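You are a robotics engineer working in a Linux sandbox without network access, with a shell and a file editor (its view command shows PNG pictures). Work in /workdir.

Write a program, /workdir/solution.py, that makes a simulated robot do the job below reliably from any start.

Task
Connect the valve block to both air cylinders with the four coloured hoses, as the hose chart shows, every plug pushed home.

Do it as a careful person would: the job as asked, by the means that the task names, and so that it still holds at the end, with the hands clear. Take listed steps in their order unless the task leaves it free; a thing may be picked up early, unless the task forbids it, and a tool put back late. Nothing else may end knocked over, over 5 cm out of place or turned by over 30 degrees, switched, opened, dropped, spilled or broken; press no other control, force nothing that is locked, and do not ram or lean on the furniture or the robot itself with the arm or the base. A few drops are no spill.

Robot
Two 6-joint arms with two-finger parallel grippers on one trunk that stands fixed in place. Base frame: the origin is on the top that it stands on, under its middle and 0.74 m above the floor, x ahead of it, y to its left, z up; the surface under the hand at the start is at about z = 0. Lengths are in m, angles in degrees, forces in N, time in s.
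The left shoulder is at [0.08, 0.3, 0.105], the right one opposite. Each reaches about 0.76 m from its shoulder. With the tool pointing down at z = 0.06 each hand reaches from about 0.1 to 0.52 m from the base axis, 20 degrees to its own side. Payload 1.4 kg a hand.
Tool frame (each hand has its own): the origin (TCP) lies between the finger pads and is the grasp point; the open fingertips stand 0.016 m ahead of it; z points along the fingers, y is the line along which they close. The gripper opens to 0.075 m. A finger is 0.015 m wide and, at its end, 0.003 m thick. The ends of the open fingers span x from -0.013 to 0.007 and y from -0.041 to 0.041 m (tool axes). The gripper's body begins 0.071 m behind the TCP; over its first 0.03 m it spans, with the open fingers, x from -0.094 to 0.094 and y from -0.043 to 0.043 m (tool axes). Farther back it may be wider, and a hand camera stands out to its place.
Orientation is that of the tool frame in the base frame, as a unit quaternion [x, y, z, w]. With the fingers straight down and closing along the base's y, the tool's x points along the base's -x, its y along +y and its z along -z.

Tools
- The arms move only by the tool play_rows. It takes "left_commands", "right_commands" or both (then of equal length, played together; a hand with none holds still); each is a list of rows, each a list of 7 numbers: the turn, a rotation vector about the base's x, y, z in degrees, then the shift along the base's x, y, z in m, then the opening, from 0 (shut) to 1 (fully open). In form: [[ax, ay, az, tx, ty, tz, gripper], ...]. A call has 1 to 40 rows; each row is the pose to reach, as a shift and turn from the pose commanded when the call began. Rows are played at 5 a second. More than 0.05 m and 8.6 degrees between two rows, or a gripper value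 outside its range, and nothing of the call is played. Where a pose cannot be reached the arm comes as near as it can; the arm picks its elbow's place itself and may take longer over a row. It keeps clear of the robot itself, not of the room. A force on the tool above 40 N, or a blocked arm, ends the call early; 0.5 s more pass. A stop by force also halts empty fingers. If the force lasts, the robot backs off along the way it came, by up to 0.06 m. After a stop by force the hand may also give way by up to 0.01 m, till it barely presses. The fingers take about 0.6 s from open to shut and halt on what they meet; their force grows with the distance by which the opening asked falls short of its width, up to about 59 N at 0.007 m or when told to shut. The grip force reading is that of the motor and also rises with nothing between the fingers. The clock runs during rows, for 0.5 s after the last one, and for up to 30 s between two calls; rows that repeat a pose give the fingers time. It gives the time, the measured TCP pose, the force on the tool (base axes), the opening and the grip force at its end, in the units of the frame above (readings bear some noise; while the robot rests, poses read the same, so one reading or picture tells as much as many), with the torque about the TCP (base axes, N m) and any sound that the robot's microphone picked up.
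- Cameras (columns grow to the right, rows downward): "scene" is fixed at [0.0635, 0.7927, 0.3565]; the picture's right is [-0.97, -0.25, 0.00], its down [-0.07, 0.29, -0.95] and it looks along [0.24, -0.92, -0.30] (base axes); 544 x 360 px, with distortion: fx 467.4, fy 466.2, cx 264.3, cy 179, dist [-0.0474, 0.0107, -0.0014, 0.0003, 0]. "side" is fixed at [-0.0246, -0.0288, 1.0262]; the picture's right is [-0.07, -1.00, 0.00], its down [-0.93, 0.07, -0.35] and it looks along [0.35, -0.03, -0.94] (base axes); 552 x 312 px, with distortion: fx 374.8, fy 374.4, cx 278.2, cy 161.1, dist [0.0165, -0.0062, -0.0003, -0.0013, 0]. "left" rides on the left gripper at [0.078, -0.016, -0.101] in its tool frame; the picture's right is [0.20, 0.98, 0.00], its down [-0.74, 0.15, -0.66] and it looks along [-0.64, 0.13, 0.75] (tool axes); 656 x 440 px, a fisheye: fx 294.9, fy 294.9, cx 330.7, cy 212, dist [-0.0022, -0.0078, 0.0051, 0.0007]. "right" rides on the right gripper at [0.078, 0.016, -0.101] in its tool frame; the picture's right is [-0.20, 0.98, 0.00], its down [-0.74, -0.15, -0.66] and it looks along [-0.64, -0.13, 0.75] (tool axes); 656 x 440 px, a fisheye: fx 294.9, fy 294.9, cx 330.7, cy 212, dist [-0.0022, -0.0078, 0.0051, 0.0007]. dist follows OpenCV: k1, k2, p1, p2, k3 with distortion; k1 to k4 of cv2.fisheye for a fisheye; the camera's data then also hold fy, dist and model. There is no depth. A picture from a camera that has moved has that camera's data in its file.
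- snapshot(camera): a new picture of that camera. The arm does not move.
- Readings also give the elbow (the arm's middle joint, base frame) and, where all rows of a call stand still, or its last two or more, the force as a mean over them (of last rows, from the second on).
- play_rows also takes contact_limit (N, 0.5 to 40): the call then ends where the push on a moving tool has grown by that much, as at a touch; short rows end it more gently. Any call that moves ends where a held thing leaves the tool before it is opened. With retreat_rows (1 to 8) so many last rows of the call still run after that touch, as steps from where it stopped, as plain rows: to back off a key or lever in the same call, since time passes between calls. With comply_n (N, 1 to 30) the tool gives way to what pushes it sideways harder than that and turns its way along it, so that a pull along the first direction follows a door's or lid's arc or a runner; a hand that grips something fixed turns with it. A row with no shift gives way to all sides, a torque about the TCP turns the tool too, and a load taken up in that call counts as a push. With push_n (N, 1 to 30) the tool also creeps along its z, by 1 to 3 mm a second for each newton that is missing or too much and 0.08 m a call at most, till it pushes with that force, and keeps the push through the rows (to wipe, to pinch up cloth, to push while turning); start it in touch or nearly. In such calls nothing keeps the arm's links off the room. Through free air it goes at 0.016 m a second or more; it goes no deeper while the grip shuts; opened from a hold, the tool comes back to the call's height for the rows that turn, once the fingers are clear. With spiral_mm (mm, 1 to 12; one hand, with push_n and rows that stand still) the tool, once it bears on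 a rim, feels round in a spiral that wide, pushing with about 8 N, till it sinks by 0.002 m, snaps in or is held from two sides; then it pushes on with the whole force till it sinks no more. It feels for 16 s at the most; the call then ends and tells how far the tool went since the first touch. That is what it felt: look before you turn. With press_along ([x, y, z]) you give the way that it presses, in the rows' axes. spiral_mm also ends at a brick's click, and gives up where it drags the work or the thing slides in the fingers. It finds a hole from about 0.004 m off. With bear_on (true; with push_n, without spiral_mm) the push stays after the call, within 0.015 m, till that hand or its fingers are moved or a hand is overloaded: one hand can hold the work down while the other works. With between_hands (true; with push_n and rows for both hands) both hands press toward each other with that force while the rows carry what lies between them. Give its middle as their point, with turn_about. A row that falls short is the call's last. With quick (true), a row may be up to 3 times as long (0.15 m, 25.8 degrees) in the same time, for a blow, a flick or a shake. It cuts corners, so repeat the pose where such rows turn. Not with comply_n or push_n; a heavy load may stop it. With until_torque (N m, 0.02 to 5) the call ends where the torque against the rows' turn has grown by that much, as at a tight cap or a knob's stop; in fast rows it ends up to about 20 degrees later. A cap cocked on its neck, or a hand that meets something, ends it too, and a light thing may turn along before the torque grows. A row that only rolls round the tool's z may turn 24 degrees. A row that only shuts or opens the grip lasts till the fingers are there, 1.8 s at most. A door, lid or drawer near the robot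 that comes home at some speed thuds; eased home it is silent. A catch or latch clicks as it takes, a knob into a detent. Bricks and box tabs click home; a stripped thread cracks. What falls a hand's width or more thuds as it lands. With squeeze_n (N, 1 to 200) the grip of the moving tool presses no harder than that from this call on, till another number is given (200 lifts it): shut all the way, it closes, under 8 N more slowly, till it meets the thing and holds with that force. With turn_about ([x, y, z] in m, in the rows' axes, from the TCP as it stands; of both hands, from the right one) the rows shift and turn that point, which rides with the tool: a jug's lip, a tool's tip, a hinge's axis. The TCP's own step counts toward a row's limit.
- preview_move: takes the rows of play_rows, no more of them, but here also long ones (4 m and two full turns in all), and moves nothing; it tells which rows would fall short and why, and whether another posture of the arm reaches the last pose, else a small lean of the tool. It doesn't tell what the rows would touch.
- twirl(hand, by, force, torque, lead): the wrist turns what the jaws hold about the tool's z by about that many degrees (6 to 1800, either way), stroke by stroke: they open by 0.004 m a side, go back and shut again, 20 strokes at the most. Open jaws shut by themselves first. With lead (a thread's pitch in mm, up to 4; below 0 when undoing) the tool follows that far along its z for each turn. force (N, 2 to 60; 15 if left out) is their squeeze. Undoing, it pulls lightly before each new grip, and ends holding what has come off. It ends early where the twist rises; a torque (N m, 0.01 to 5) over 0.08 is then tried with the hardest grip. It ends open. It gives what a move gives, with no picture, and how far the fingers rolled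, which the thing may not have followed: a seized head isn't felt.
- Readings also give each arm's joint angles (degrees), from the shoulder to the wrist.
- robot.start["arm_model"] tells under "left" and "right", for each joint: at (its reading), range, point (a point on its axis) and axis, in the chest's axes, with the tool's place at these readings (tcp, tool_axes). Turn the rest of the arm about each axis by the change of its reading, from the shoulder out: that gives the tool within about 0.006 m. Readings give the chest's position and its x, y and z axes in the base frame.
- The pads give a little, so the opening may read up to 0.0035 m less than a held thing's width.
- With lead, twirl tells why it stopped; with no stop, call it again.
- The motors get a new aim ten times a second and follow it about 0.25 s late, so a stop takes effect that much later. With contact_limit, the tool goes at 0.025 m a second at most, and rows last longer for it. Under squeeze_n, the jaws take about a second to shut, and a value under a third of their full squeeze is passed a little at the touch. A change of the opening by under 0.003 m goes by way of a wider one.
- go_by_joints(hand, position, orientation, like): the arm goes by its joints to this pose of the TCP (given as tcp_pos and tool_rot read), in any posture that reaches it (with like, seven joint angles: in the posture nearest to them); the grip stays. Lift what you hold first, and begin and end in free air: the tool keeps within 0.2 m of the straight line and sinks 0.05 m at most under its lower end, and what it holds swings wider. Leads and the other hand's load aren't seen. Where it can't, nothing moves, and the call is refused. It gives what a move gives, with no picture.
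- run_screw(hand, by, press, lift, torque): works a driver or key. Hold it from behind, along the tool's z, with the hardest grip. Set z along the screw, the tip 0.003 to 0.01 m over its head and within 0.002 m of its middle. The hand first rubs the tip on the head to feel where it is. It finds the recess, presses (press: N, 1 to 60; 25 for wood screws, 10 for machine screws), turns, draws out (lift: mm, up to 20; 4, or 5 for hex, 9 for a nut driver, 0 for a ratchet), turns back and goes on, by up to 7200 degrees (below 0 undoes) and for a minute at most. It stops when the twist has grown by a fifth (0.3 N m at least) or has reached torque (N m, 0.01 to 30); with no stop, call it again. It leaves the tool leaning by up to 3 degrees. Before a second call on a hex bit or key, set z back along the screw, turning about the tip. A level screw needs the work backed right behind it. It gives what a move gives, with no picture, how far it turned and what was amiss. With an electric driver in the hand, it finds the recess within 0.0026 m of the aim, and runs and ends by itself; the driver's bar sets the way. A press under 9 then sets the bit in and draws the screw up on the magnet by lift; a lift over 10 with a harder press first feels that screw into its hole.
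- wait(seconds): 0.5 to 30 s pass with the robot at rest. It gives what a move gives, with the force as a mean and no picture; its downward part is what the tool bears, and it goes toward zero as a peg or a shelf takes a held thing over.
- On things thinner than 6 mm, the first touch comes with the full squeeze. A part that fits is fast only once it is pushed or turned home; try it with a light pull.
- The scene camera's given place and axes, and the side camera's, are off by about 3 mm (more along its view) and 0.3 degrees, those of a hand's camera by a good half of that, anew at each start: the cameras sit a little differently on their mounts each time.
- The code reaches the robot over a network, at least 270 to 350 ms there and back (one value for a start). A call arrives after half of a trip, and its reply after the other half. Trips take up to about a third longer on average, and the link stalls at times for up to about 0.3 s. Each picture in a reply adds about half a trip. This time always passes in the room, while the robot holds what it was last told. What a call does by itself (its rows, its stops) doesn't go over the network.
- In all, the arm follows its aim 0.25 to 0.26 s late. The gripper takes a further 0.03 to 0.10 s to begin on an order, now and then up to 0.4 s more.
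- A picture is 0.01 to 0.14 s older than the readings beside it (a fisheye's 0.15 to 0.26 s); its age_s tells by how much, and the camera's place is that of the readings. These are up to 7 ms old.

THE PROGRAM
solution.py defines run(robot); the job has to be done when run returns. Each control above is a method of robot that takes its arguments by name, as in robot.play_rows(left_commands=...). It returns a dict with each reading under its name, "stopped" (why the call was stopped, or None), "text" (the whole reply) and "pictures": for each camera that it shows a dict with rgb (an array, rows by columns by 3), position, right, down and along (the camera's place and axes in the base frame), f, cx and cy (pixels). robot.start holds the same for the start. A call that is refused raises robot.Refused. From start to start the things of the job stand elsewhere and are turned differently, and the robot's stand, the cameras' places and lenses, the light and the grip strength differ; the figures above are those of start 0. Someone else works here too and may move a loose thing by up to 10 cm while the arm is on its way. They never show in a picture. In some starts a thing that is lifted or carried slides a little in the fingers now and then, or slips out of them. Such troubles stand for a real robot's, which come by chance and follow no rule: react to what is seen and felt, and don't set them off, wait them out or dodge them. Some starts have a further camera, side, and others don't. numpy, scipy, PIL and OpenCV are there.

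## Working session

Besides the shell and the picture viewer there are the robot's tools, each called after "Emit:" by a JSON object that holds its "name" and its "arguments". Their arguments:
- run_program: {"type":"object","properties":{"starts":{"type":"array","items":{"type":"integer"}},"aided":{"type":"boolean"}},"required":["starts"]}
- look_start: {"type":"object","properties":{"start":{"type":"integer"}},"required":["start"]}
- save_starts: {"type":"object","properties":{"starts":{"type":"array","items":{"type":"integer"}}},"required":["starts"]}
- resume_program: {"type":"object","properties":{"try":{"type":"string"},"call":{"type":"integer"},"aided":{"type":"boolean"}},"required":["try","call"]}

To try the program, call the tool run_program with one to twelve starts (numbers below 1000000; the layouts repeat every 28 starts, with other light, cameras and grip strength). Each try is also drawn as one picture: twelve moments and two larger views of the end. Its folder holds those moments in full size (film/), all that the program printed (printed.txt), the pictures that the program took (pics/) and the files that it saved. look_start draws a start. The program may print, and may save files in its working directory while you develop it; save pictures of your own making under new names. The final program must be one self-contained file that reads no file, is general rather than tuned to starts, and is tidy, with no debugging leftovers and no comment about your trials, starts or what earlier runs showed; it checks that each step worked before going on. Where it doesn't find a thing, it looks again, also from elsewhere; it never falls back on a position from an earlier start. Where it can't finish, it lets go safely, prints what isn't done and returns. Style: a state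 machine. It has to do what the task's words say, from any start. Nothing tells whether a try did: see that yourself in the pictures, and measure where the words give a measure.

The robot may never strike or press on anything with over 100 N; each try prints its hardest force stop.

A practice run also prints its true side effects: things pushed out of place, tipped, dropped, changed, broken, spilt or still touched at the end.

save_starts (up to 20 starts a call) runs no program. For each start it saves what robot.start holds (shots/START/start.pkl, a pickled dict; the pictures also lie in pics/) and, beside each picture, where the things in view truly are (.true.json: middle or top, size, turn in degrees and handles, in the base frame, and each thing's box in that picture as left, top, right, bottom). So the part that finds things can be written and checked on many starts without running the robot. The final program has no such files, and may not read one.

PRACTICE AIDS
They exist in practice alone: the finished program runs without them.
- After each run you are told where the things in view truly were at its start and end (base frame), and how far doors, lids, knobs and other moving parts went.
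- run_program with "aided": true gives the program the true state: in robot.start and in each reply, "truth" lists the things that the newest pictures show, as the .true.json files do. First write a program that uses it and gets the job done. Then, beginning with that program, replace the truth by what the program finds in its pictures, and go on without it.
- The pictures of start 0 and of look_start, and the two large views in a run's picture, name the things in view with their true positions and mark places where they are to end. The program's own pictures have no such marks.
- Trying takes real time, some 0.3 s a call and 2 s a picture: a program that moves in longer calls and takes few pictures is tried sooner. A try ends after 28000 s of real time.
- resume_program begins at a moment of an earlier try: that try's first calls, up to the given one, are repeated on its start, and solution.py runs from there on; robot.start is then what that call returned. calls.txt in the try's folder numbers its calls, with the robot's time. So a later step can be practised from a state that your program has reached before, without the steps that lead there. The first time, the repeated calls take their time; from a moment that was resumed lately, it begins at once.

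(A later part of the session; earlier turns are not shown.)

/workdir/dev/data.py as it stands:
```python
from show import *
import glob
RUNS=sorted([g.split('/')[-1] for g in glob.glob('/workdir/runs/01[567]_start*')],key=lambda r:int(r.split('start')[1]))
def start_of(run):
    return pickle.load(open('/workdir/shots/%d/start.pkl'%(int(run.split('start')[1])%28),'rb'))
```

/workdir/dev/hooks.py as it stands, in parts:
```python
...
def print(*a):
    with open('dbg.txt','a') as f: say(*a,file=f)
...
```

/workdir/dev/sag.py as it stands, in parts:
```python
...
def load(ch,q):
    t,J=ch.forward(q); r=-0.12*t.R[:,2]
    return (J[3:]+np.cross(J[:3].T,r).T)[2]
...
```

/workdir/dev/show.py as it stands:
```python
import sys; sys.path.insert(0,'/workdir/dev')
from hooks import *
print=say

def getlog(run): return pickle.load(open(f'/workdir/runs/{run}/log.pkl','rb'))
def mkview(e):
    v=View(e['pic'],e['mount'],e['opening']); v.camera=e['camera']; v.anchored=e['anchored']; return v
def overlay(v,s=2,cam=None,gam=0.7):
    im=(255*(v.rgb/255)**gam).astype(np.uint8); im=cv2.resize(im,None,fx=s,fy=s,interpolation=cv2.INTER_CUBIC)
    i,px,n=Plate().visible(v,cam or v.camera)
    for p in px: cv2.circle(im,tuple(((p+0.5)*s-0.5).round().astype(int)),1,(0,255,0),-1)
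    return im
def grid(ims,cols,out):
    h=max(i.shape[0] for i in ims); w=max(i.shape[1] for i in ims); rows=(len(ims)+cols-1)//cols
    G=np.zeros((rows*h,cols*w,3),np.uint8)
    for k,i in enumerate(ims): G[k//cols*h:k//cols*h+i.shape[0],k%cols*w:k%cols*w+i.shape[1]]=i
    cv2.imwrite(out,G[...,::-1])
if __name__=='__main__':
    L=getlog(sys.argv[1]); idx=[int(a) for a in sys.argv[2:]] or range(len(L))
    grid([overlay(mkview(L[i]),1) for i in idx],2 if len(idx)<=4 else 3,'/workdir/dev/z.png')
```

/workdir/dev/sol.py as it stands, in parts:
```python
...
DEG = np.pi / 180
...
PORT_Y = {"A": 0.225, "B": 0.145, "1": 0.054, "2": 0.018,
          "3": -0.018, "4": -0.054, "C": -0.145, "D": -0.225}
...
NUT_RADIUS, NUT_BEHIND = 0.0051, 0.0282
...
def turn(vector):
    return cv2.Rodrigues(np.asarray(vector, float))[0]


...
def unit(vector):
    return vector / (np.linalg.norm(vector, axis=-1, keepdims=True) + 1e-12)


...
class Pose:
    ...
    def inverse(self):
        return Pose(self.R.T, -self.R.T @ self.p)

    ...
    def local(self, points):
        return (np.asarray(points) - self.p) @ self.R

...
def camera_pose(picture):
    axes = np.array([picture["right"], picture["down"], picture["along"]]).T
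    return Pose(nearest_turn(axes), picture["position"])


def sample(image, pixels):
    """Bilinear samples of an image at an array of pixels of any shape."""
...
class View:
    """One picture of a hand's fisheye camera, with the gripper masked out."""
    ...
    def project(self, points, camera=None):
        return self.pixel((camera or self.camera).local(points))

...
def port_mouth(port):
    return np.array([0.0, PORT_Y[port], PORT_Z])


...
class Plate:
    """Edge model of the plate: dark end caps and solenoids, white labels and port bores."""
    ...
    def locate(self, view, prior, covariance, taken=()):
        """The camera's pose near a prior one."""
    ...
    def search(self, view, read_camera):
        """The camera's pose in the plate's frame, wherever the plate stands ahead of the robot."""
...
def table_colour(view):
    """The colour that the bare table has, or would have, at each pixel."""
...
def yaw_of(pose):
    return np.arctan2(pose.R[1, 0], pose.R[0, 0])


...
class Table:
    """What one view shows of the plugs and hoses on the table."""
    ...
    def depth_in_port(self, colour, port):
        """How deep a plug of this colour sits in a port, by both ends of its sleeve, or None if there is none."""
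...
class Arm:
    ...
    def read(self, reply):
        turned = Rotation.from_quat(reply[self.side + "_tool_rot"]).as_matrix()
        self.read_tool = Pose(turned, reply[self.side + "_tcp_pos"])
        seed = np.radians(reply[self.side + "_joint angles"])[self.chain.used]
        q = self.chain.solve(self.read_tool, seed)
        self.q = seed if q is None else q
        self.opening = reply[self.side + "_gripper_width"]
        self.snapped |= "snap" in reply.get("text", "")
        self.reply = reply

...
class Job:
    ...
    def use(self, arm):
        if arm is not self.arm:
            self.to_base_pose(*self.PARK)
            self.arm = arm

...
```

View /workdir/runs/040_start3034/film.png

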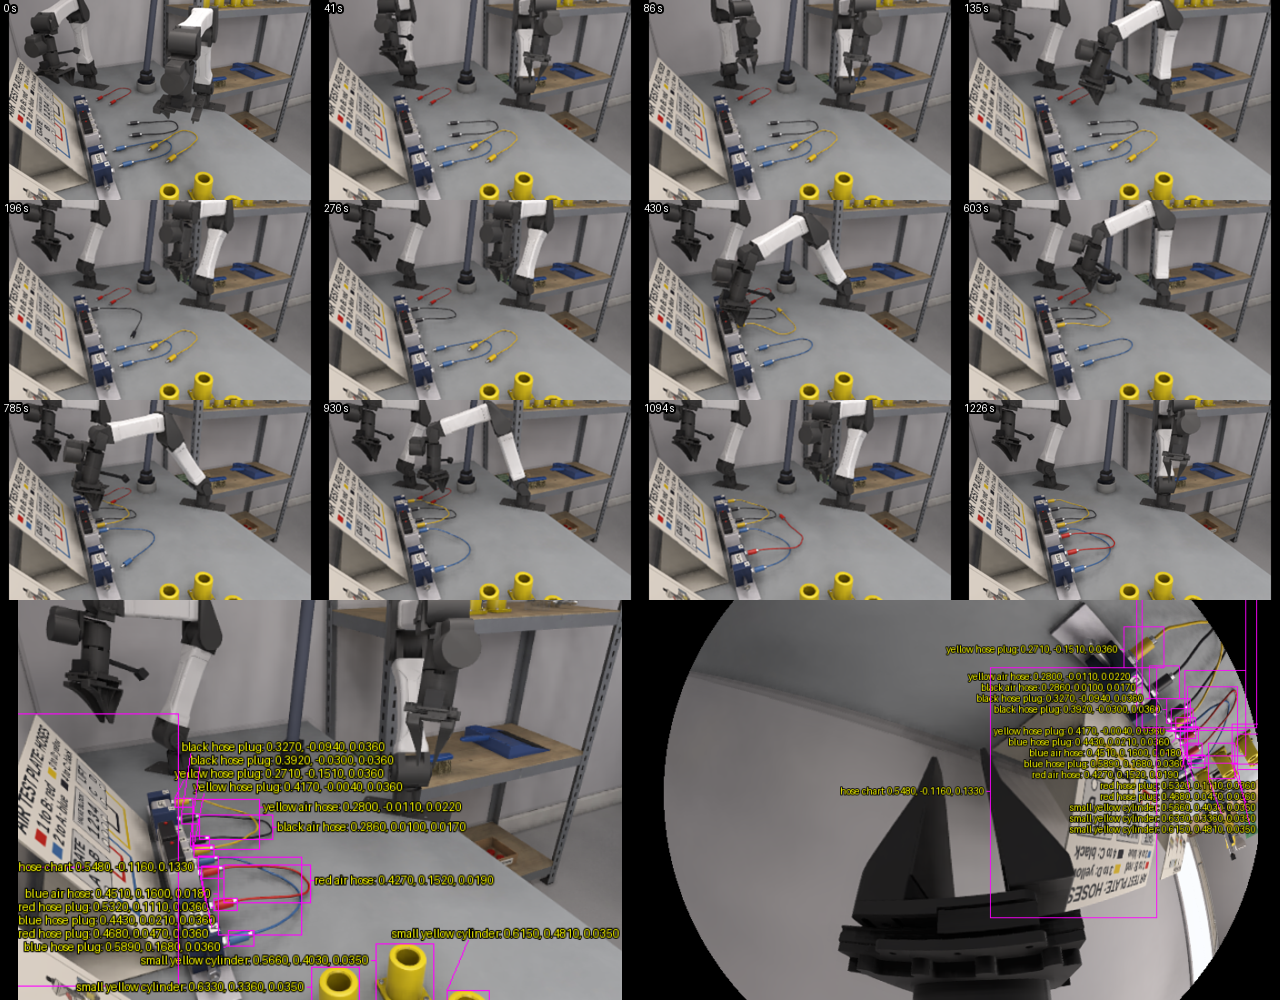

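```bash
cd /workdir; cat dev/sheet.py; ls runs/040_start3034/pics | wc -l; ls runs/040_start3034/pics | tail -20; cat runs/040_start3034/printed.txt; cat dev/pz.py
```

```text
# python3 sheet.py RUN lo hi step -> z.png from the saved pics (un-aided runs)
import sys,glob,cv2,numpy as np,os
run=glob.glob('/workdir/runs/'+sys.argv[1]+'*')[0]
fs=sorted(f for f in glob.glob(run+'/pics/*.png') if ('left' in f or 'right' in f))
if ',' in sys.argv[2]:
    want=[int(x) for x in sys.argv[2].split(',') if x]
    fs=[f for f in fs if int(os.path.basename(f)[:3]) in want]
else:
    lo,hi,step=map(int,sys.argv[2:5])
    fs=[f for f in fs if lo<=int(os.path.basename(f)[:3])<=hi][::step]
ims=[]
n=len(fs); cols=2 if n<=4 else 3 if n<=12 else 4
for f in fs:
    im=cv2.imread(f)[:330,40:-40][::-1,::-1]
    im=np.ascontiguousarray((255*(im/255)**0.8).astype(np.uint8))
    cv2.putText(im,os.path.basename(f)[:-4],(100,20),0,0.7,(0,200,0),2)
    if cols==4: im=cv2.resize(im,None,fx=0.72,fy=0.72,interpolation=cv2.INTER_AREA)
    ims.append(im)
while len(ims)%cols: ims.append(ims[0]*0)
cv2.imwrite('/workdir/dev/z.png',np.vstack([np.hstack(ims[i:i+cols]) for i in range(0,len(ims),cols)]))
print(n)
326
571_left.json
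571_left.png
575_left.json
575_left.png
582_left.json
582_left.png
584_left.json
584_left.png
586_left.json
586_left.png
588_left.json
588_left.png
590_left.json
590_left.png
592_left.json
592_left.png
595_left.json
595_left.png
597_left.json
597_left.png
Not done: the blue hose is not home in port A.
# python3 pz.py run:idx:port ... -> zoomed port crops, with the face/rim marks
from data import *
ims=[]
for a in sys.argv[1:]:
    run,k,port=a.split(':'); e=getlog(run)[int(k)]; v=mkview(e); m=port_mouth(port)
    xs,ys=np.meshgrid(np.arange(0.015,-0.05,-0.0001),np.arange(0.02,-0.02,-0.0001),indexing='ij')
    up=unit((v.camera.p-m)*[0,1,1]); side=np.cross(up,X)
    P=m+xs[...,None]*X+ys[...,None]*side+up*0.0075
    im=sample(np.float32(e['pic']['rgb']),v.project(P)); im=np.ascontiguousarray((255*(im/255)**0.6).astype(np.uint8))
    for x in (0.0,-0.003): r=int((0.015-x)/0.0001); im[r,:60]=(0,255,0)
    T=Table(v,e['plugged']); col=e['plugged'][port]; d=T.depth_in_port(col,port)
    t=[x['centre'] for x in e['truth'] if x['name']==col+' hose plug']
    t=min(t,key=lambda c:np.linalg.norm(e['plate'].local(np.array(c))-m))
    cv2.putText(im,'%s L%s %s %.1f'%(run[4:],k,port,(d or 0)*1e3),(5,16),0,0.5,(0,200,0),2); cv2.putText(im,str(t),(5,36),0,0.5,(0,200,0),2); ims.append(im)
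grid(ims,min(4,len(ims)),'z.png')
```

```bash
cd /workdir/dev; ls ../runs/040_start3034/pics/*.png | sed 's/.*\///; s/.png//' | tr '\n' ' '; echo; python3 sheet.py 040_start3034 430 490 1; ls ../runs/040_start3034/film; sed -n '385,440p' ../runs/040_start3034/calls.txt | tr '\n' ';'
```

```text
000_left 000_right 000_scene 000_side 004_left 007_left 009_left 015_right 018_right 020_right 025_left 028_left 030_left 035_right 038_right 041_right 044_right 046_right 051_left 054_left 056_left 059_left 061_left 066_left 070_left 075_left 077_left 083_left 091_left 094_left 096_left 099_left 101_left 105_left 109_left 114_left 116_left 124_left 127_left 135_left 137_left 140_left 142_left 145_left 149_left 152_left 160_left 163_left 165_left 167_left 172_left 175_left 184_left 186_left 188_left 190_left 195_left 198_left 204_left 206_left 213_left 221_left 223_left 225_left 228_left 230_left 234_left 237_left 243_left 245_left 250_left 256_left 264_left 270_left 278_left 284_left 293_left 295_left 297_left 299_left 304_left 307_left 311_left 313_left 319_left 327_left 329_left 331_left 335_right 337_right 339_right 341_right 343_right 347_left 349_left 351_left 353_left 355_left 359_left 362_left 367_left 369_left 376_left 379_left 387_left 389_left 391_left 395_left 398_left 401_left 403_left 407_left 411_left 418_left 420_left 424_left 430_left 433_left 437_left 443_left 445_left 449_left 455_left 458_left 460_left 464_left 469_left 478_left 480_left 483_left 485_left 489_left 492_left 500_left 502_left 504_left 506_left 511_left 514_left 519_left 521_left 527_left 534_left 537_left 539_left 541_left 543_left 547_left 550_left 554_left 556_left 561_left 569_left 571_left 575_left 582_left 584_left 586_left 588_left 590_left 592_left 595_left 597_left 
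16
00_0s.png
01_41s.png
02_86s.png
03_135s.png
04_196s.png
05_276s.png
06_430s.png
07_603s.png
08_785s.png
09_930s.png
10_1094s.png
11_1226s.png
385 880.6 s play_rows;386 881.1 s snapshot;387 884.4 s play_rows;388 886.5 s play_rows;389 888.4 s play_rows;390 891.1 s play_rows;391 894.6 s play_rows;392 894.9 s snapshot;393 899.9 s play_rows;394 900.3 s snapshot;395 902.1 s play_rows;396 904.2 s play_rows;397 906.1 s play_rows;398 906.4 s snapshot;399 909.7 s play_rows;400 911.8 s play_rows;401 913.7 s play_rows;402 916.4 s play_rows;403 919.7 s play_rows;404 920.0 s snapshot;405 929.7 s play_rows;406 930.1 s snapshot;407 933.4 s play_rows;408 933.8 s snapshot;409 936.3 s play_rows;410 938.4 s play_rows;411 940.2 s play_rows;412 940.6 s snapshot;413 942.5 s play_rows;414 944.2 s play_rows;415 946.5 s play_rows;416 948.5 s play_rows;417 948.9 s snapshot;418 951.9 s play_rows;419 954.9 s play_rows;420 957.4 s play_rows;421 959.9 s play_rows;422 962.6 s play_rows;423 964.5 s play_rows;424 967.2 s play_rows;425 971.6 s play_rows;426 972.0 s snapshot;427 976.6 s play_rows;428 976.9 s snapshot;429 984.2 s play_rows;430 984.5 s snapshot;431 987.8 s play_rows;432 988.1 s snapshot;433 990.6 s play_rows;434 992.7 s play_rows;435 994.6 s play_rows;436 995.0 s snapshot;437 997.7 s play_rows;438 999.5 s play_rows;439 999.9 s snapshot;440 1003.0 s play_rows;
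```

View /workdir/dev/z.png

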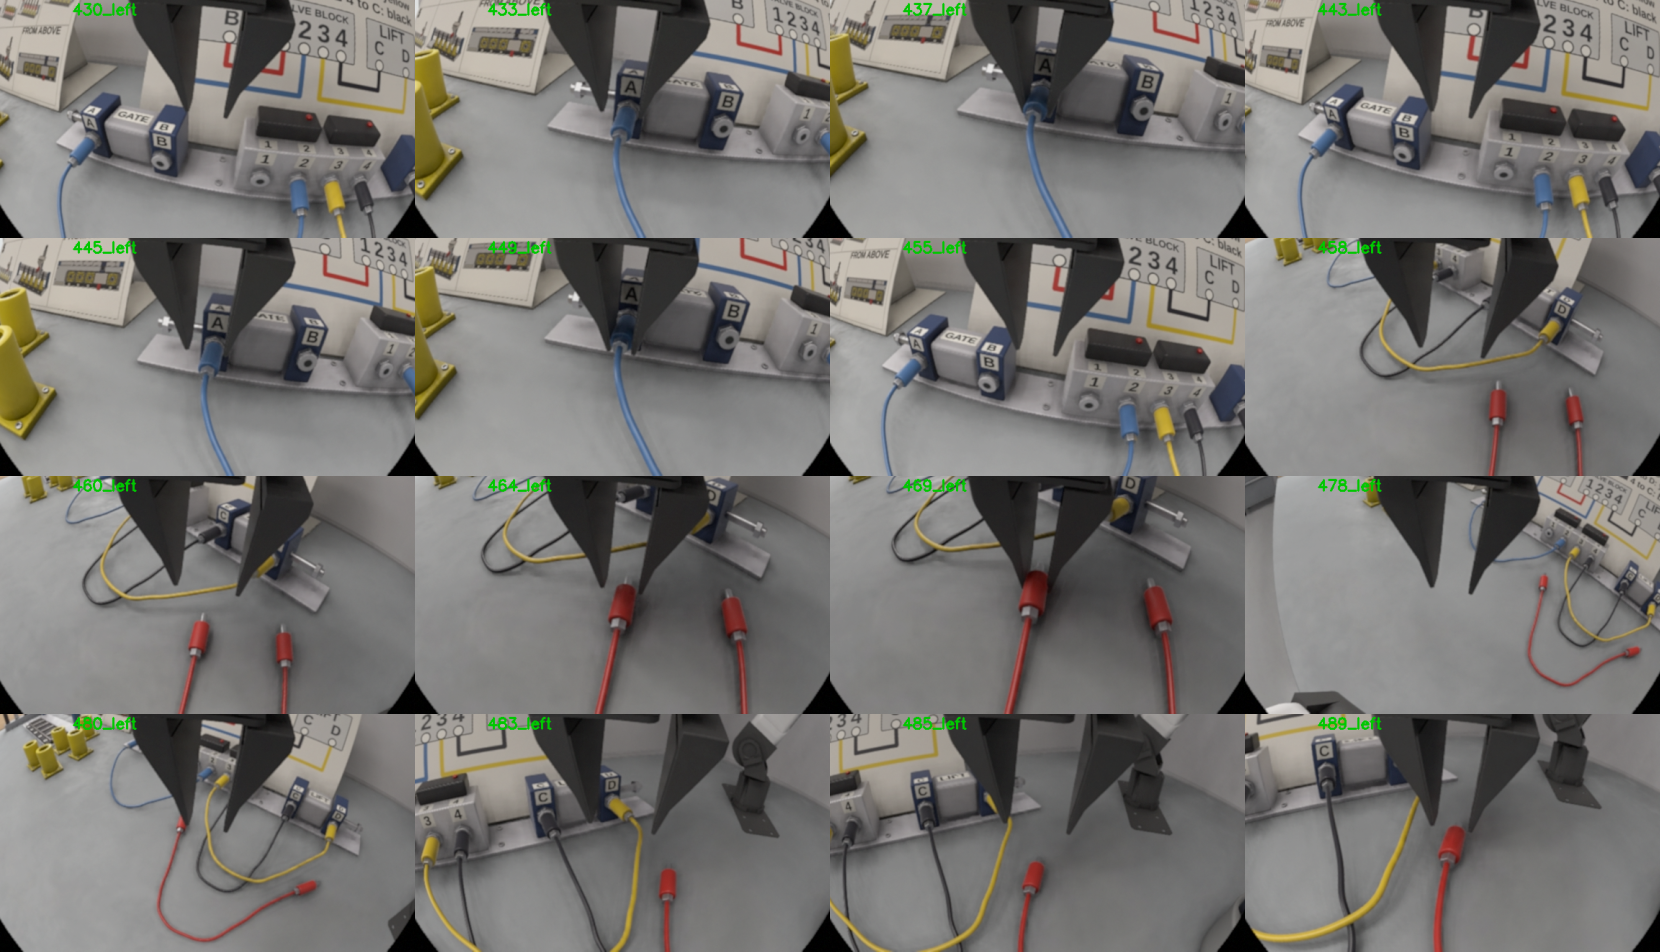

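```bash
cd /workdir/dev; cat data.py; cat ../runs/040_start3034/pics/430_left.json; ls *.py | tr '\n' ' '
```

```text
from show import *
import glob
RUNS=sorted([g.split('/')[-1] for g in glob.glob('/workdir/runs/01[567]_start*')],key=lambda r:int(r.split('start')[1]))
def start_of(run):
    return pickle.load(open('/workdir/shots/%d/start.pkl'%(int(run.split('start')[1])%28),'rb'))
{"position": [0.4219, 0.1472, 0.1842], "right": [0.6032, 0.7971, -0.0277], "down": [0.3842, -0.26, 0.8859], "along": [0.699, -0.545, -0.4631], "f": 294.9, "cx": 330.7, "cy": 212.0, "fy": 294.9, "dist": [-0.0022, -0.0078, 0.0051, 0.0007], "model": "fisheye", "age_s": 0.176}arm.py ba0.py base.py bench.py bench2.py bv.py c1.py c2.py c3.py cam.py col.py crop.py cross.py cross2.py cross_c.py cv1.py data.py det.py dist.py dp.py dp2.py dp3.py dp4.py dp5.py e.py e1.py e2.py e3.py e4.py e5.py e6.py ed.py f1.py f2.py f3.py final.py final_solution.py fing.py h1.py h2.py h3.py h4.py hooks.py hv.py inh.py jump.py jump2.py k1.py kin.py lay.py lg.py m1.py mkbench.py mkset.py mont.py moved.py o2.py offplan.py ov.py p1.py pl.py pv.py pz.py r1.py r2.py s1.py s3.py s4.py sag.py sheet.py show.py snap.py snap2.py sol.py synth.py synth2.py t1.py t2.py t3.py t4.py t5.py t6.py t7.py top.py trace.py tri.py trk.py v.py v1.py v2.py v3.py v4.py wrapper.py x1.py x2.py x3.py zoom.py 
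```

```bash
cd /workdir/dev; cat show.py; cat dp5.py; cat dp4.py | head -60
```

```text
import sys; sys.path.insert(0,'/workdir/dev')
from hooks import *
print=say

def getlog(run): return pickle.load(open(f'/workdir/runs/{run}/log.pkl','rb'))
def mkview(e):
    v=View(e['pic'],e['mount'],e['opening']); v.camera=e['camera']; v.anchored=e['anchored']; return v
def overlay(v,s=2,cam=None,gam=0.7):
    im=(255*(v.rgb/255)**gam).astype(np.uint8); im=cv2.resize(im,None,fx=s,fy=s,interpolation=cv2.INTER_CUBIC)
    i,px,n=Plate().visible(v,cam or v.camera)
    for p in px: cv2.circle(im,tuple(((p+0.5)*s-0.5).round().astype(int)),1,(0,255,0),-1)
    return im
def grid(ims,cols,out):
    h=max(i.shape[0] for i in ims); w=max(i.shape[1] for i in ims); rows=(len(ims)+cols-1)//cols
    G=np.zeros((rows*h,cols*w,3),np.uint8)
    for k,i in enumerate(ims): G[k//cols*h:k//cols*h+i.shape[0],k%cols*w:k%cols*w+i.shape[1]]=i
    cv2.imwrite(out,G[...,::-1])
if __name__=='__main__':
    L=getlog(sys.argv[1]); idx=[int(a) for a in sys.argv[2:]] or range(len(L))
    grid([overlay(mkview(L[i]),1) for i in idx],2 if len(idx)<=4 else 3,'/workdir/dev/z.png')
import pickle,numpy as np,sys
from collections import defaultdict
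R=pickle.load(open('dp3.pkl','rb')); XS=np.arange(-0.048,0.008,0.0002)
COL={p:c for c,ps in {'red':'1B','blue':'2A','yellow':'3D','black':'4C'}.items() for p in ps}
def est(r,n,w,L):
    f,b=r['front'],r['rear']
    ks=range(L+n,len(XS)-n)
    k=max(ks,key=lambda k:f[k-n:k].mean()-f[k:k+n].mean()+w*(b[k-L:k-L+n].mean()-b[k-L-n:k-L].mean())+0.3*f[k-110:k].mean())
    return (XS[k]+0.013)*1e3
for n,w,L in ((12,0,141),(12,1,141),(8,1,141),(8,1.5,141),(6,1.5,141)):
    T=defaultdict(list)
    for r in R:
        if r['d'] is None or r['truth'] is None or r['turned']: continue
        x=round(r['truth'][0]*1000); x=x-50 if x>430 else x
        T[COL[r['port']],x].append(est(r,n,w,L))
    print(n,w,L)
    for c in ('black','blue','red','yellow'):
        print('  ',c,*['%d: %s'%(k[1],'/'.join('%.1f'%v for v in (np.percentile(T[k],[0,5,50,100]) if len(T[k])>6 else sorted(T[k])))) for k in sorted(T) if k[0]==c],sep='  ')
import pickle,numpy as np
from collections import defaultdict
R=pickle.load(open('dp3.pkl','rb')); XS=np.arange(-0.048,0.008,0.0002)
COL={p:c for c,ps in {'red':'1B','blue':'2A','yellow':'3D','black':'4C'}.items() for p in ps}
def step(a,n=10):
    c=np.r_[0,np.cumsum(a)]; k=np.arange(n,len(a)-n)
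    out=np.zeros(len(a)); out[k]=((c[k+n]-c[k])-(c[k]-c[k-n]))/n; return out
def est(r):
    f,b=r['front'],r['rear']
    if r['d'] is None: return None
    k=np.argmin(abs(XS-(r['d']-0.013)))
    # rear: rise from the nut to the sleeve
    s=step(b); win=(XS>XS[k]-0.035)&(XS<XS[k]-0.027); kr=np.flatnonzero(win)[np.argmax(s[win])]
    # front threshold
    lev=np.median(f[k-60:k-20]); j=k-25
    while j<len(f)-1 and f[j]>0.75*lev: j+=1
    return r['d']*1e3,(XS[kr]+0.043)*1e3,(XS[j]+0.013)*1e3,s[kr]
T=defaultdict(list)
for r in R:
    e=est(r)
    if e is None or r['truth'] is None or r['turned']: continue
    x=round(r['truth'][0]*1000); x=x-50 if x>430 else x
    T[COL[r['port']],x].append(e+(r['run'],r['k'],r['port']))
for key in sorted(T):
    a=np.array([t[:4] for t in T[key]]); print(key,len(a),*['%.1f..%.1f..%.1f..%.1f..%.1f |'%tuple(np.percentile(a[:,i],[0,5,50,95,100])) for i in range(4)])
for key in sorted(T):
    if key[1]<397:
        for t in T[key]: print(key,np.round(t[:4],1),t[4:])
```

```bash
cd /workdir/dev; cat dp3.py; cat > ua.py <<'E'
# views of un-aided runs, from the saved pictures
from data import *
import json
from PIL import Image
def uaview(run,name,taken=(),opening=0.023):
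    f='/workdir/runs/%s/pics/%s'%(run,name)
    pic=json.load(open(f+'.json')); pic['rgb']=np.array(Image.open(f+'.png').convert('RGB'))
    side=name.split('_')[1]; st=start_of(run)
    tool=Pose(Rotation.from_quat(st[side+'_tool_rot']).as_matrix(),st[side+'_tcp_pos'])
    mount=tool.inverse()@camera_pose(st['pictures'][side])
    v=View(pic,mount,opening); P=Plate()
    fit=P.search(v,camera_pose(pic))
    fit=P.locate(v,fit.camera,np.diag([1*DEG]*3+[0.004]*3)**2,taken)
    v.camera=fit.camera; v.anchored=True; v.fit=fit
    return v
def zoom(v,port,col,label):
    m=port_mouth(port)
    xs,ys=np.meshgrid(np.arange(0.015,-0.05,-0.0001),np.arange(0.02,-0.02,-0.0001),indexing='ij')
    up=unit((v.camera.p-m)*[0,1,1]); side=np.cross(up,X)
    P=m+xs[...,None]*X+ys[...,None]*side+up*0.0075
    im=sample(v.rgb,v.project(P)); im=np.ascontiguousarray((255*(im/255)**0.6).astype(np.uint8))
    for x in (0.0,-0.003): r=int((0.015-x)/0.0001); im[r,:60]=(0,255,0)
    d=Table(v,()).depth_in_port(col,port)
    cv2.putText(im,'%s %s %.1f'%(label,port,(d or 0)*1e3),(5,16),0,0.5,(0,200,0),2)
    return im,d
if __name__=='__main__':
    ims=[]
    for name in sys.argv[3:]:
        port,col=sys.argv[2].split(':')
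        v=uaview(sys.argv[1],name,list('A234CD')); im,d=zoom(v,port,col,name); ims.append(im)
        print(name,v.fit.count,round(v.fit.share,2),(v.camera.p-port_mouth(port)).round(3),d)
    grid(ims,min(4,len(ims)),'z.png')
E
python3 ua.py 040_start3034 A:blue 418_left 430_left 443_left 455_left 433_left 445_left 597_left 595_left
```

```text
from data import *
import glob,os
from multiprocessing import Pool
COL={p:c for c,ps in {'red':'1B','blue':'2A','yellow':'3D','black':'4C'}.items() for p in ps}
XS=np.arange(-0.048,0.008,0.0002)
def one(run):
    try: L=getlog(run)
    except Exception as e: return []
    out=[]
    for k,e in enumerate(L):
        if e['tag']!='check_port' or not e['anchored'] or not e.get('truth'): continue
        v=mkview(e); t=Table(v,e['plugged']); P=e['plate']
        port=min(PORT_Y,key=lambda p:abs(PORT_Y[p]-e['tool'].p[1]))
        if e['colour']!=COL[port]:
            port=min((p for p in PORT_Y if COL[p]==e['colour']),key=lambda p:abs(PORT_Y[p]-e['tool'].p[1]))
        m=port_mouth(port); eye=v.camera.p-m
        tr=[t_ for t_ in e['truth'] if t_['name']==COL[port]+' hose plug' and np.linalg.norm(P.local(np.array(t_['centre']))-m+X*0.014)<0.035 and abs(t_['centre'][2]-0.036)<0.003]
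        up=unit(eye*[0,1,1])
        def prof(r,angles):
            ring=np.array([turn(X*a*DEG)@up for a in angles])*r
            return sample(t.maps[COL[port]],v.project(m+ring+XS[:,None,None]*X)).mean(1)
        out.append(dict(run=run,k=k,port=port,eye=eye,d=t.depth_in_port(COL[port],port),truth=tr[0]['centre'] if tr else None,turned=abs(yaw_of(P))>0.3,front=prof(0.0075,(-36,-18,0,18,36)),rear=prof(0.0051,(-20,0,20))))
    return out
if __name__=='__main__':
    runs=[os.path.basename(d) for p in('027','028','032','033','034','037') for d in sorted(glob.glob('/workdir/runs/%s_*'%p))]
    with Pool(2) as p: R=sum(p.map(one,runs),[])
    pickle.dump(R,open('dp3.pkl','wb')); say(len(R))
418_left 212 0.88 [-0.121 -0.132  0.141] 0.011599999999999765
430_left 221 0.92 [-0.116 -0.134  0.153] 0.010599999999999771
443_left 218 0.89 [-0.117 -0.135  0.148] 0.012599999999999759
455_left 216 0.87 [-0.118 -0.134  0.143] 0.011999999999999763
433_left 140 0.86 [-0.143 -0.015  0.087] 0.01419999999999975
445_left 140 0.86 [-0.142 -0.014  0.099] 0.010999999999999769
597_left 183 0.76 [-0.119 -0.136  0.145] 0.012199999999999761
595_left 198 0.81 [-0.117 -0.155  0.146] 0.011799999999999764
```

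View /workdir/dev/z.png

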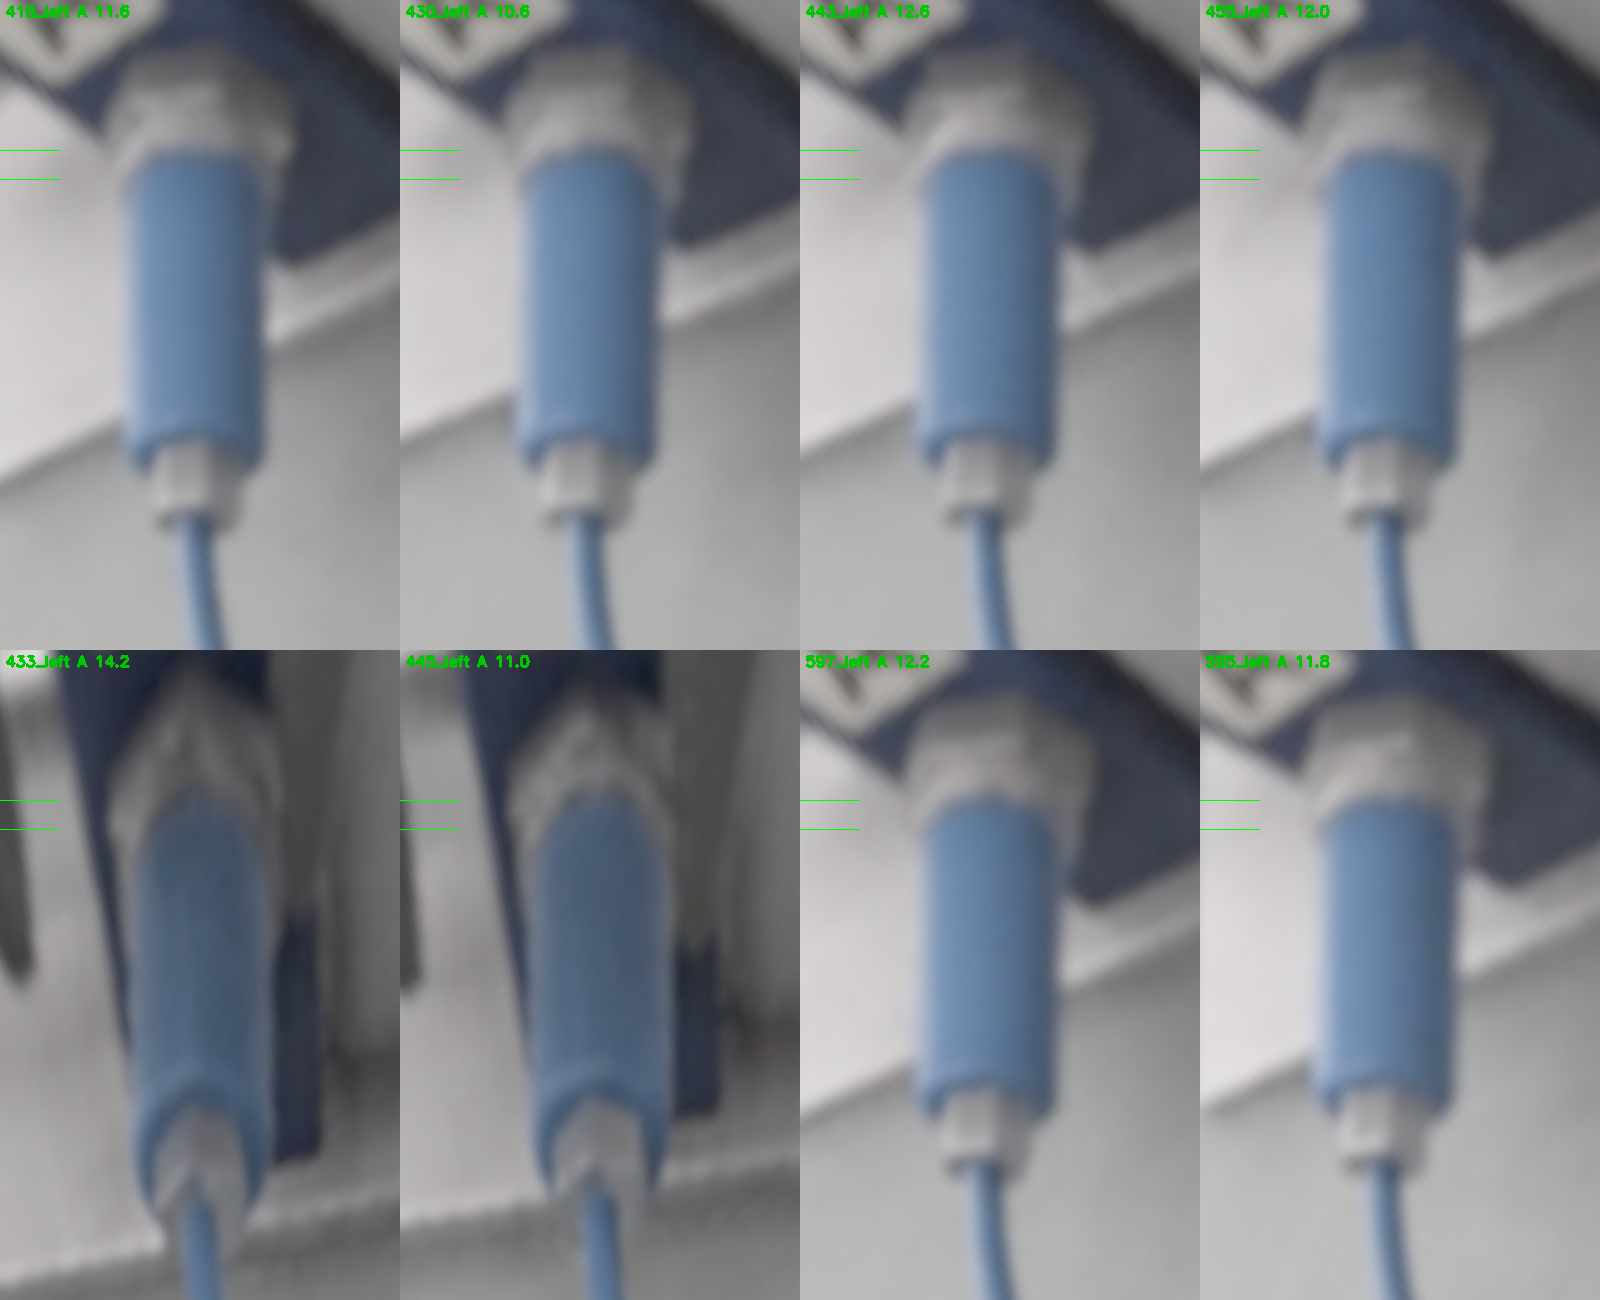

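```bash
cd /workdir/dev; cat > ua2.py <<'E'
from ua import *
import matplotlib; matplotlib.use('Agg')
E
python3 -c "import matplotlib" 2>&1; cat > ua2.py <<'E'
from ua import *
for name in ('418_left','430_left','443_left','597_left'):
    v=uaview('040_start3034',name,list('A234CD')); t=Table(v,()); m=port_mouth('A'); up=unit((v.camera.p-m)*[0,1,1])
    xs=np.arange(-0.006,0.0031,0.0006)
    def prof(img,r,arc,back):
        ring=np.array([turn(X*a*DEG)@up for a in np.linspace(-arc,arc,5)])*r
        return sample(img,v.project(m+ring+(xs[:,None,None]-back)*X)).mean(1)
    print(name); print(' xs',(xs*1e3).round(1)); print(' front',prof(t.maps['blue'],0.0075,36,0).round(2)); print(' plain',prof(t.plain['blue'],0.0075,36,0).round(2)); print(' rear ',prof(t.maps['blue'],NUT_RADIUS,20,NUT_BEHIND).round(2))
    print(' rgb',prof(v.rgb,0.0075,36,0).round(0).astype(int)[::3].tolist(), prof(np.float32(table_colour(v)),0.0075,36,0)[0].round(0))
E
python3 ua2.py
```

```text
Traceback (most recent call last):
  File "<string>", line 1, in <module>
    import matplotlib
ModuleNotFoundError: No module named 'matplotlib'
418_left
 xs [-6.  -5.4 -4.8 -4.2 -3.6 -3.  -2.4 -1.8 -1.2 -0.6 -0.   0.6  1.2  1.8  2.4  3. ]
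 front [1.   1.   1.   1.   0.99 0.99 0.97 0.94 0.87 0.8  0.74 0.68 0.63 0.57 0.48 0.45]
 plain [1.   1.   1.   1.   0.99 0.99 0.97 0.94 0.84 0.67 0.45 0.26 0.12 0.03 0.   0.  ]
 rear  [0.6  0.56 0.44 0.52 0.56 0.56 0.65 0.75 0.86 0.88 0.89 0.89 0.9  0.93 0.96 0.97]
 rgb [[45, 69, 101], [44, 66, 98], [44, 64, 94], [52, 65, 86], [85, 87, 93], [95, 93, 93]] [137. 137. 137.]
430_left
 xs [-6.  -5.4 -4.8 -4.2 -3.6 -3.  -2.4 -1.8 -1.2 -0.6 -0.   0.6  1.2  1.8  2.4  3. ]
 front [0.98 0.98 0.98 0.98 0.98 0.97 0.94 0.88 0.81 0.74 0.68 0.61 0.57 0.55 0.51 0.42]
 plain [0.98 0.98 0.98 0.98 0.98 0.97 0.94 0.87 0.77 0.6  0.41 0.21 0.06 0.01 0.   0.  ]
 rear  [0.5  0.52 0.52 0.6  0.62 0.71 0.8  0.82 0.84 0.85 0.85 0.86 0.9  0.96 0.99 0.99]
 rgb [[47, 69, 102], [45, 67, 99], [45, 64, 94], [53, 64, 83], [87, 86, 92], [97, 95, 95]] [138. 139. 139.]
443_left
 xs [-6.  -5.4 -4.8 -4.2 -3.6 -3.  -2.4 -1.8 -1.2 -0.6 -0.   0.6  1.2  1.8  2.4  3. ]
 front [0.98 0.98 0.99 0.98 0.98 0.97 0.96 0.92 0.86 0.77 0.68 0.57 0.49 0.46 0.45 0.44]
 plain [0.98 0.98 0.99 0.98 0.98 0.97 0.96 0.92 0.83 0.67 0.46 0.25 0.1  0.02 0.   0.  ]
 rear  [0.48 0.53 0.63 0.62 0.56 0.68 0.79 0.82 0.84 0.86 0.87 0.88 0.91 0.94 0.98 1.  ]
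 rgb [[46, 69, 100], [45, 67, 98], [44, 65, 95], [53, 65, 87], [89, 89, 96], [100, 97, 98]] [138. 138. 138.]
597_left
 xs [-6.  -5.4 -4.8 -4.2 -3.6 -3.  -2.4 -1.8 -1.2 -0.6 -0.   0.6  1.2  1.8  2.4  3. ]
 front [0.97 0.98 0.97 0.97 0.97 0.97 0.94 0.91 0.86 0.8  0.74 0.68 0.63 0.6  0.59 0.5 ]
 plain [0.97 0.98 0.97 0.97 0.97 0.97 0.94 0.9  0.82 0.67 0.47 0.26 0.1  0.02 0.   0.  ]
 rear  [0.5  0.56 0.64 0.68 0.75 0.74 0.81 0.83 0.86 0.88 0.89 0.9  0.92 0.96 0.99 1.  ]
 rgb [[45, 67, 99], [44, 66, 96], [45, 65, 94], [52, 64, 86], [83, 84, 90], [96, 93, 93]] [139. 139. 139.]
```

```bash
cd /workdir/dev; cat > dp6.py <<'E'
from data import *
import glob,os
from multiprocessing import Pool
COL={p:c for c,ps in {'red':'1B','blue':'2A','yellow':'3D','black':'4C'}.items() for p in ps}
XS=np.arange(-0.04,0.006,0.0002)
def one(run):
    try: L=getlog(run)
    except Exception as e: return []
    out=[]
    for k,e in enumerate(L):
        if e['tag']!='check_port' or not e['anchored'] or not e.get('truth'): continue
        v=mkview(e); t=Table(v,e['plugged']); P=e['plate']
        port=min((p for p in PORT_Y if COL[p]==e['colour']),key=lambda p:abs(PORT_Y[p]-e['tool'].p[1]))
        if len([p for p in e['plugged'] if COL[p]==e['colour']])==1: port=[p for p in e['plugged'] if COL[p]==e['colour']][0]
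        m=port_mouth(port); eye=v.camera.p-m
        tr=[t_ for t_ in e['truth'] if t_['name']==COL[port]+' hose plug' and np.linalg.norm(P.local(np.array(t_['centre']))-m+X*0.014)<0.035 and abs(t_['centre'][2]-0.036)<0.003]
        up=unit(eye*[0,1,1])
        def prof(img,r,arc,back):
            ring=np.array([turn(X*a*DEG)@up for a in np.linspace(-arc,arc,5)])*r
            return sample(img[COL[port]],v.project(m+ring+(XS[:,None,None]-back)*X)).mean(1)
        out.append(dict(run=run,k=k,port=port,eye=eye,d=t.depth_in_port(COL[port],port),truth=tr[0]['centre'] if tr else None,turned=abs(yaw_of(P))>0.3,
            front=prof(t.maps,0.0075,36,0),rear=prof(t.maps,NUT_RADIUS,20,NUT_BEHIND),pfront=prof(t.plain,0.0075,36,0),prear=prof(t.plain,NUT_RADIUS,20,NUT_BEHIND)))
    return out
if __name__=='__main__':
    runs=[os.path.basename(d) for p in('027','028','032','033','034','037','038','039') for d in sorted(glob.glob('/workdir/runs/%s_*'%p))]
    with Pool(2) as p: R=sum(p.map(one,runs),[])
    pickle.dump(R,open('dp6.pkl','wb')); say(len(R))
E
time python3 dp6.py
cat > dp7.py <<'E'
import pickle,numpy as np,sys
from collections import defaultdict
R=pickle.load(open('dp6.pkl','rb')); XS=np.arange(-0.04,0.006,0.0002)
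COL={p:c for c,ps in {'red':'1B','blue':'2A','yellow':'3D','black':'4C'}.items() for p in ps}
TURN={'A':(589,168),'B':(532,111),'1':(468,47),'2':(443,21),'3':(417,-4),'4':(392,-30),'C':(327,-94),'D':(271,-151)}
def est(r,plain):
    a=r['front']; ends=r['pfront']-r['prear'] if plain else a-r['rear']
    k=max(range(110,len(XS)-12),key=lambda k:ends[k-12:k].mean()-ends[k:k+12].mean()+0.3*a[k-110:k].mean())
    return (XS[k]+0.013)*1e3
def short(r):
    x,y=np.round(np.array(r['truth'][:2])*1000)
    if r['turned']: 
        a,b=TURN[r['port']]; return int(round(((a-x)-(b-y))*0.707))
    return int(398-(x-50 if x>430 else x))
if __name__=='__main__':
  for plain in (0,1):
    T=defaultdict(list)
    for r in R:
        if r['d'] is None or r['truth'] is None: continue
        T[COL[r['port']],r['turned'],short(r)].append(est(r,plain))
    print('plain',plain)
    for c in ('black','blue','red','yellow'):
      for tu in (False,True):
        print('  ',c,int(tu),*['%d(n%d): %s'%(k[2],len(T[k]),'/'.join('%.1f'%v for v in (np.percentile(T[k],[0,5,50,100]) if len(T[k])>6 else sorted(T[k])))) for k in sorted(T) if k[0]==c and k[1]==tu],sep='  ')
E
python3 dp7.py
```

```text
1239
plain 0
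    black  0  0(n252): 12.6/13.0/13.2/14.0  1(n12): 12.6/12.6/12.9/13.2  2(n6): 11.0/11.6/11.6/12.0/12.4/12.4  3(n2): 10.6/10.8
    black  1  -1(n1): 13.0  0(n39): 13.0/13.0/13.2/13.6  1(n3): 12.6/12.6/13.6
    blue  0  0(n264): 12.2/12.8/13.4/14.0  1(n10): 12.4/12.7/13.0/13.8
    blue  1  0(n42): 8.8/10.6/12.7/13.6  1(n10): 9.6/10.0/12.7/13.2  3(n1): 10.2
    red  0  0(n228): 12.6/13.2/13.4/14.0  1(n28): 12.2/12.5/13.0/14.2  2(n4): 11.8/12.2/12.2/12.6  3(n4): 10.0/10.4/10.6/11.2  6(n1): 7.6  11(n1): 2.0
    red  1  0(n38): 12.8/13.0/13.4/14.0  1(n3): 12.6/13.0/13.4
    yellow  0  0(n209): 12.8/13.2/13.6/14.0  1(n22): 12.4/12.6/13.0/13.6  2(n1): 12.0  3(n2): 11.0/11.4  5(n1): 8.6
    yellow  1  0(n33): 13.0/13.1/13.4/13.8  1(n4): 12.8/13.2/13.2/13.4  3(n1): 10.8
plain 1
    black  0  0(n252): 12.6/13.0/13.2/14.0  1(n12): 12.6/12.6/12.9/13.2  2(n6): 11.0/11.6/11.6/12.0/12.4/12.4  3(n2): 10.6/10.8
    black  1  -1(n1): 13.0  0(n39): 13.0/13.0/13.2/13.6  1(n3): 12.6/12.6/13.6
    blue  0  0(n264): 12.8/13.2/13.4/14.0  1(n10): 12.4/12.7/13.1/13.8
    blue  1  0(n42): 12.2/12.8/13.2/14.0  1(n10): 12.4/12.4/13.0/13.4  3(n1): 10.4
    red  0  0(n228): 12.8/13.2/13.4/14.0  1(n28): 12.2/12.3/13.0/13.6  2(n4): 11.6/12.0/12.2/12.4  3(n4): 10.2/10.2/10.6/11.2  6(n1): 7.8  11(n1): 1.8
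    red  1  0(n38): 12.6/12.8/13.2/13.8  1(n3): 12.6/13.0/13.0
    yellow  0  0(n209): 13.0/13.2/13.6/13.8  1(n22): 12.4/12.6/13.0/13.4  2(n1): 12.0  3(n2): 11.2/11.4  5(n1): 8.6
    yellow  1  0(n33): 13.0/13.0/13.4/13.8  1(n4): 12.6/13.0/13.0/13.0  3(n1): 10.6
real	1m23.921s
user	2m33.440s
sys	0m5.192s
```

```bash
cd /workdir/dev; cat snap2.py | head -50; grep -h -B12 -A1 "^   port" ../runs/039_start2107/dbg.txt | grep -v "look\|LOOK" | cut -c1-150 | head -70
```

```text
import glob,sys,re
for pat in sys.argv[1:]:
  for d in sorted(glob.glob('/workdir/runs/%s*/dbg.txt'%pat)):
    ev={}; pend=[]
    for l in open(d):
        w=l.split()
        if not w: continue
        if w[0]=='DO': pend=[]
        if w[0] in('push','rock'): pend.append(w[0][0]+(w[1] if w[0]=='push' else '')+':'+w[-2][:-2]+'!'*(w[-1]=='True'))
        if w[0]=='pull': pend.append('pull'+w[1][:-2])
        if w[0]=='##': pend.append('STOP'+('(snap)' if 'snap' in l else ''))
        if w[0]=='port': ev.setdefault(w[1],[]).extend(pend+['['+w[3].replace('mm','')+']']); pend=[]
    for p,e in ev.items():
        ds=[float(x[1:-1]) for x in e if x[0]=='[' and x!='[None]']
        if ds and min(ds)<12.9: print(d.split('/')[-2],p,' '.join(e))
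   first fit 0.91 [1.0, -0.1, 11.0] 0.9mm
   held 0.92 [0.0, 0.0, -0.0, -0.1, -0.0, -0.0]
   held 1.00 [0.1, 0.0, -0.0, -0.0, -0.1, 0.0]
   tip [1.5, 2.1, 0.0]
   tip [9.7, -0.4, -1.8]
   push 14 19.1mm True
   pull 11.8mm
   port C 1.02 13.2mm
--
   colour 1.30
   first fit 0.79 [0.2, -0.0, 11.4] -0.2mm
   held 0.96 [-0.2, 0.0, 0.0, 0.0, -0.0, 0.5]
   held 0.96 [-0.1, 0.0, -0.0, 0.0, -0.1, 0.4]
   tip [7.1, -0.2, -0.7]
   push 14 17.3mm True
   pull 9.7mm
   port 4 1.04 13.4mm
PLUGS C4 red(-61,-215,2|0.99) red(-54,-295,0|0.92) yel(-107,266,-5|0.96) yel(-115,190,-6|0.98) blu(-104,120,3|0.98) blu(-96,39,2|0.98) {} {'blue': [2.
--
   free fit 0.77 0.87 [-1.2, -0.3, -0.1, -0.1, -0.2, 2.0]
   colour 0.98
   first fit 0.87 [-0.7, 0.3, 12.9] 0.6mm
   held 0.94 [-0.1, -0.0, -0.0, -0.1, -0.0, 0.4]
   held 0.88 [0.4, 0.1, 0.0, -0.1, -0.0, 0.4]
   tip [9.1, 0.5, -1.3]
   push 14 20.0mm True
   pull 12.2mm
   port 2 0.97 13.4mm
PLUGS C42 red(-58,-215,-1|0.85) red(-54,-295,0|0.92) yel(-117,264,-16|1.00) yel(-196,154,-41|0.99) blu(-98,124,31|0.62) {} {'blue': [0.9]}
--
   colour 1.00
   first fit 0.82 [0.7, 0.3, 10.8] -0.7mm
   held 0.84 [-0.3, -0.0, -0.0, -0.1, -0.2, 0.9]
   held 0.92 [-0.3, -0.0, -0.0, -0.2, -0.3, 1.1]
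   tip [6.8, 0.4, -0.1]
   push 14 17.0mm True
   pull 10.0mm
   port A 0.98 13.2mm
PLUGS C42A red(-58,-215,-1|0.85) red(-54,-295,0|0.92) yel(-118,264,-15|0.99) yel(-198,156,-40|0.93) {} {'red': [3.3, 19.5], 'yellow': [1.5, 8.5, 8.6]}
--
   colour 0.93
   first fit 0.85 [1.1, 0.1, 11.4] -0.1mm
   held 0.81 [0.5, 0.0, 0.1, 0.1, -0.3, 0.1]
   held 0.92 [0.0, -0.0, 0.0, 0.0, -0.1, 0.2]
   tip [5.1, 0.2, -0.9]
   push 14 18.3mm True
   pull 11.0mm
   port B 0.96 13.4mm
--
   colour 0.98
   first fit 0.91 [3.6, 0.2, 11.7] 0.8mm
   held 1.00 [-0.0, -0.0, 0.0, 0.1, 0.1, -0.4]
   held 1.00 [0.1, -0.0, 0.0, 0.1, 0.1, -0.4]
   tip [9.5, 0.6, -1.8]
   push 14 18.5mm True
   pull 11.3mm
   port 1 0.96 12.6mm
   grip 13.6mm
   free fit 0.80 0.94 [3.0, 0.6, 0.3, 0.1, -1.8, 4.6]
   colour 0.94
   first fit 0.94 [-3.9, 0.2, 17.9] -0.2mm
   push 14 21.6mm False
   push 18 23.1mm False
   ## 319 703.1 stopped in row 4 (left hand): the arm was blocked; the commanded pose is now the measured one ['stopped in row 4 (left hand): the arm 
   slipped 13.6mm
  EXC push_home Lost
  RESYNC True [ 0.3 -1.2  1.7 -2.1  1.5  0.6]
   port 1 0.96 13.2mm
PLUGS C42AB1 yel(-114,263,-16|0.98) yel(-195,153,-41|1.00) {('blue', 'black'): 2.0, ('red', 'blue'): 0.3} {'yellow': [4.7, 5.3]}
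--
```

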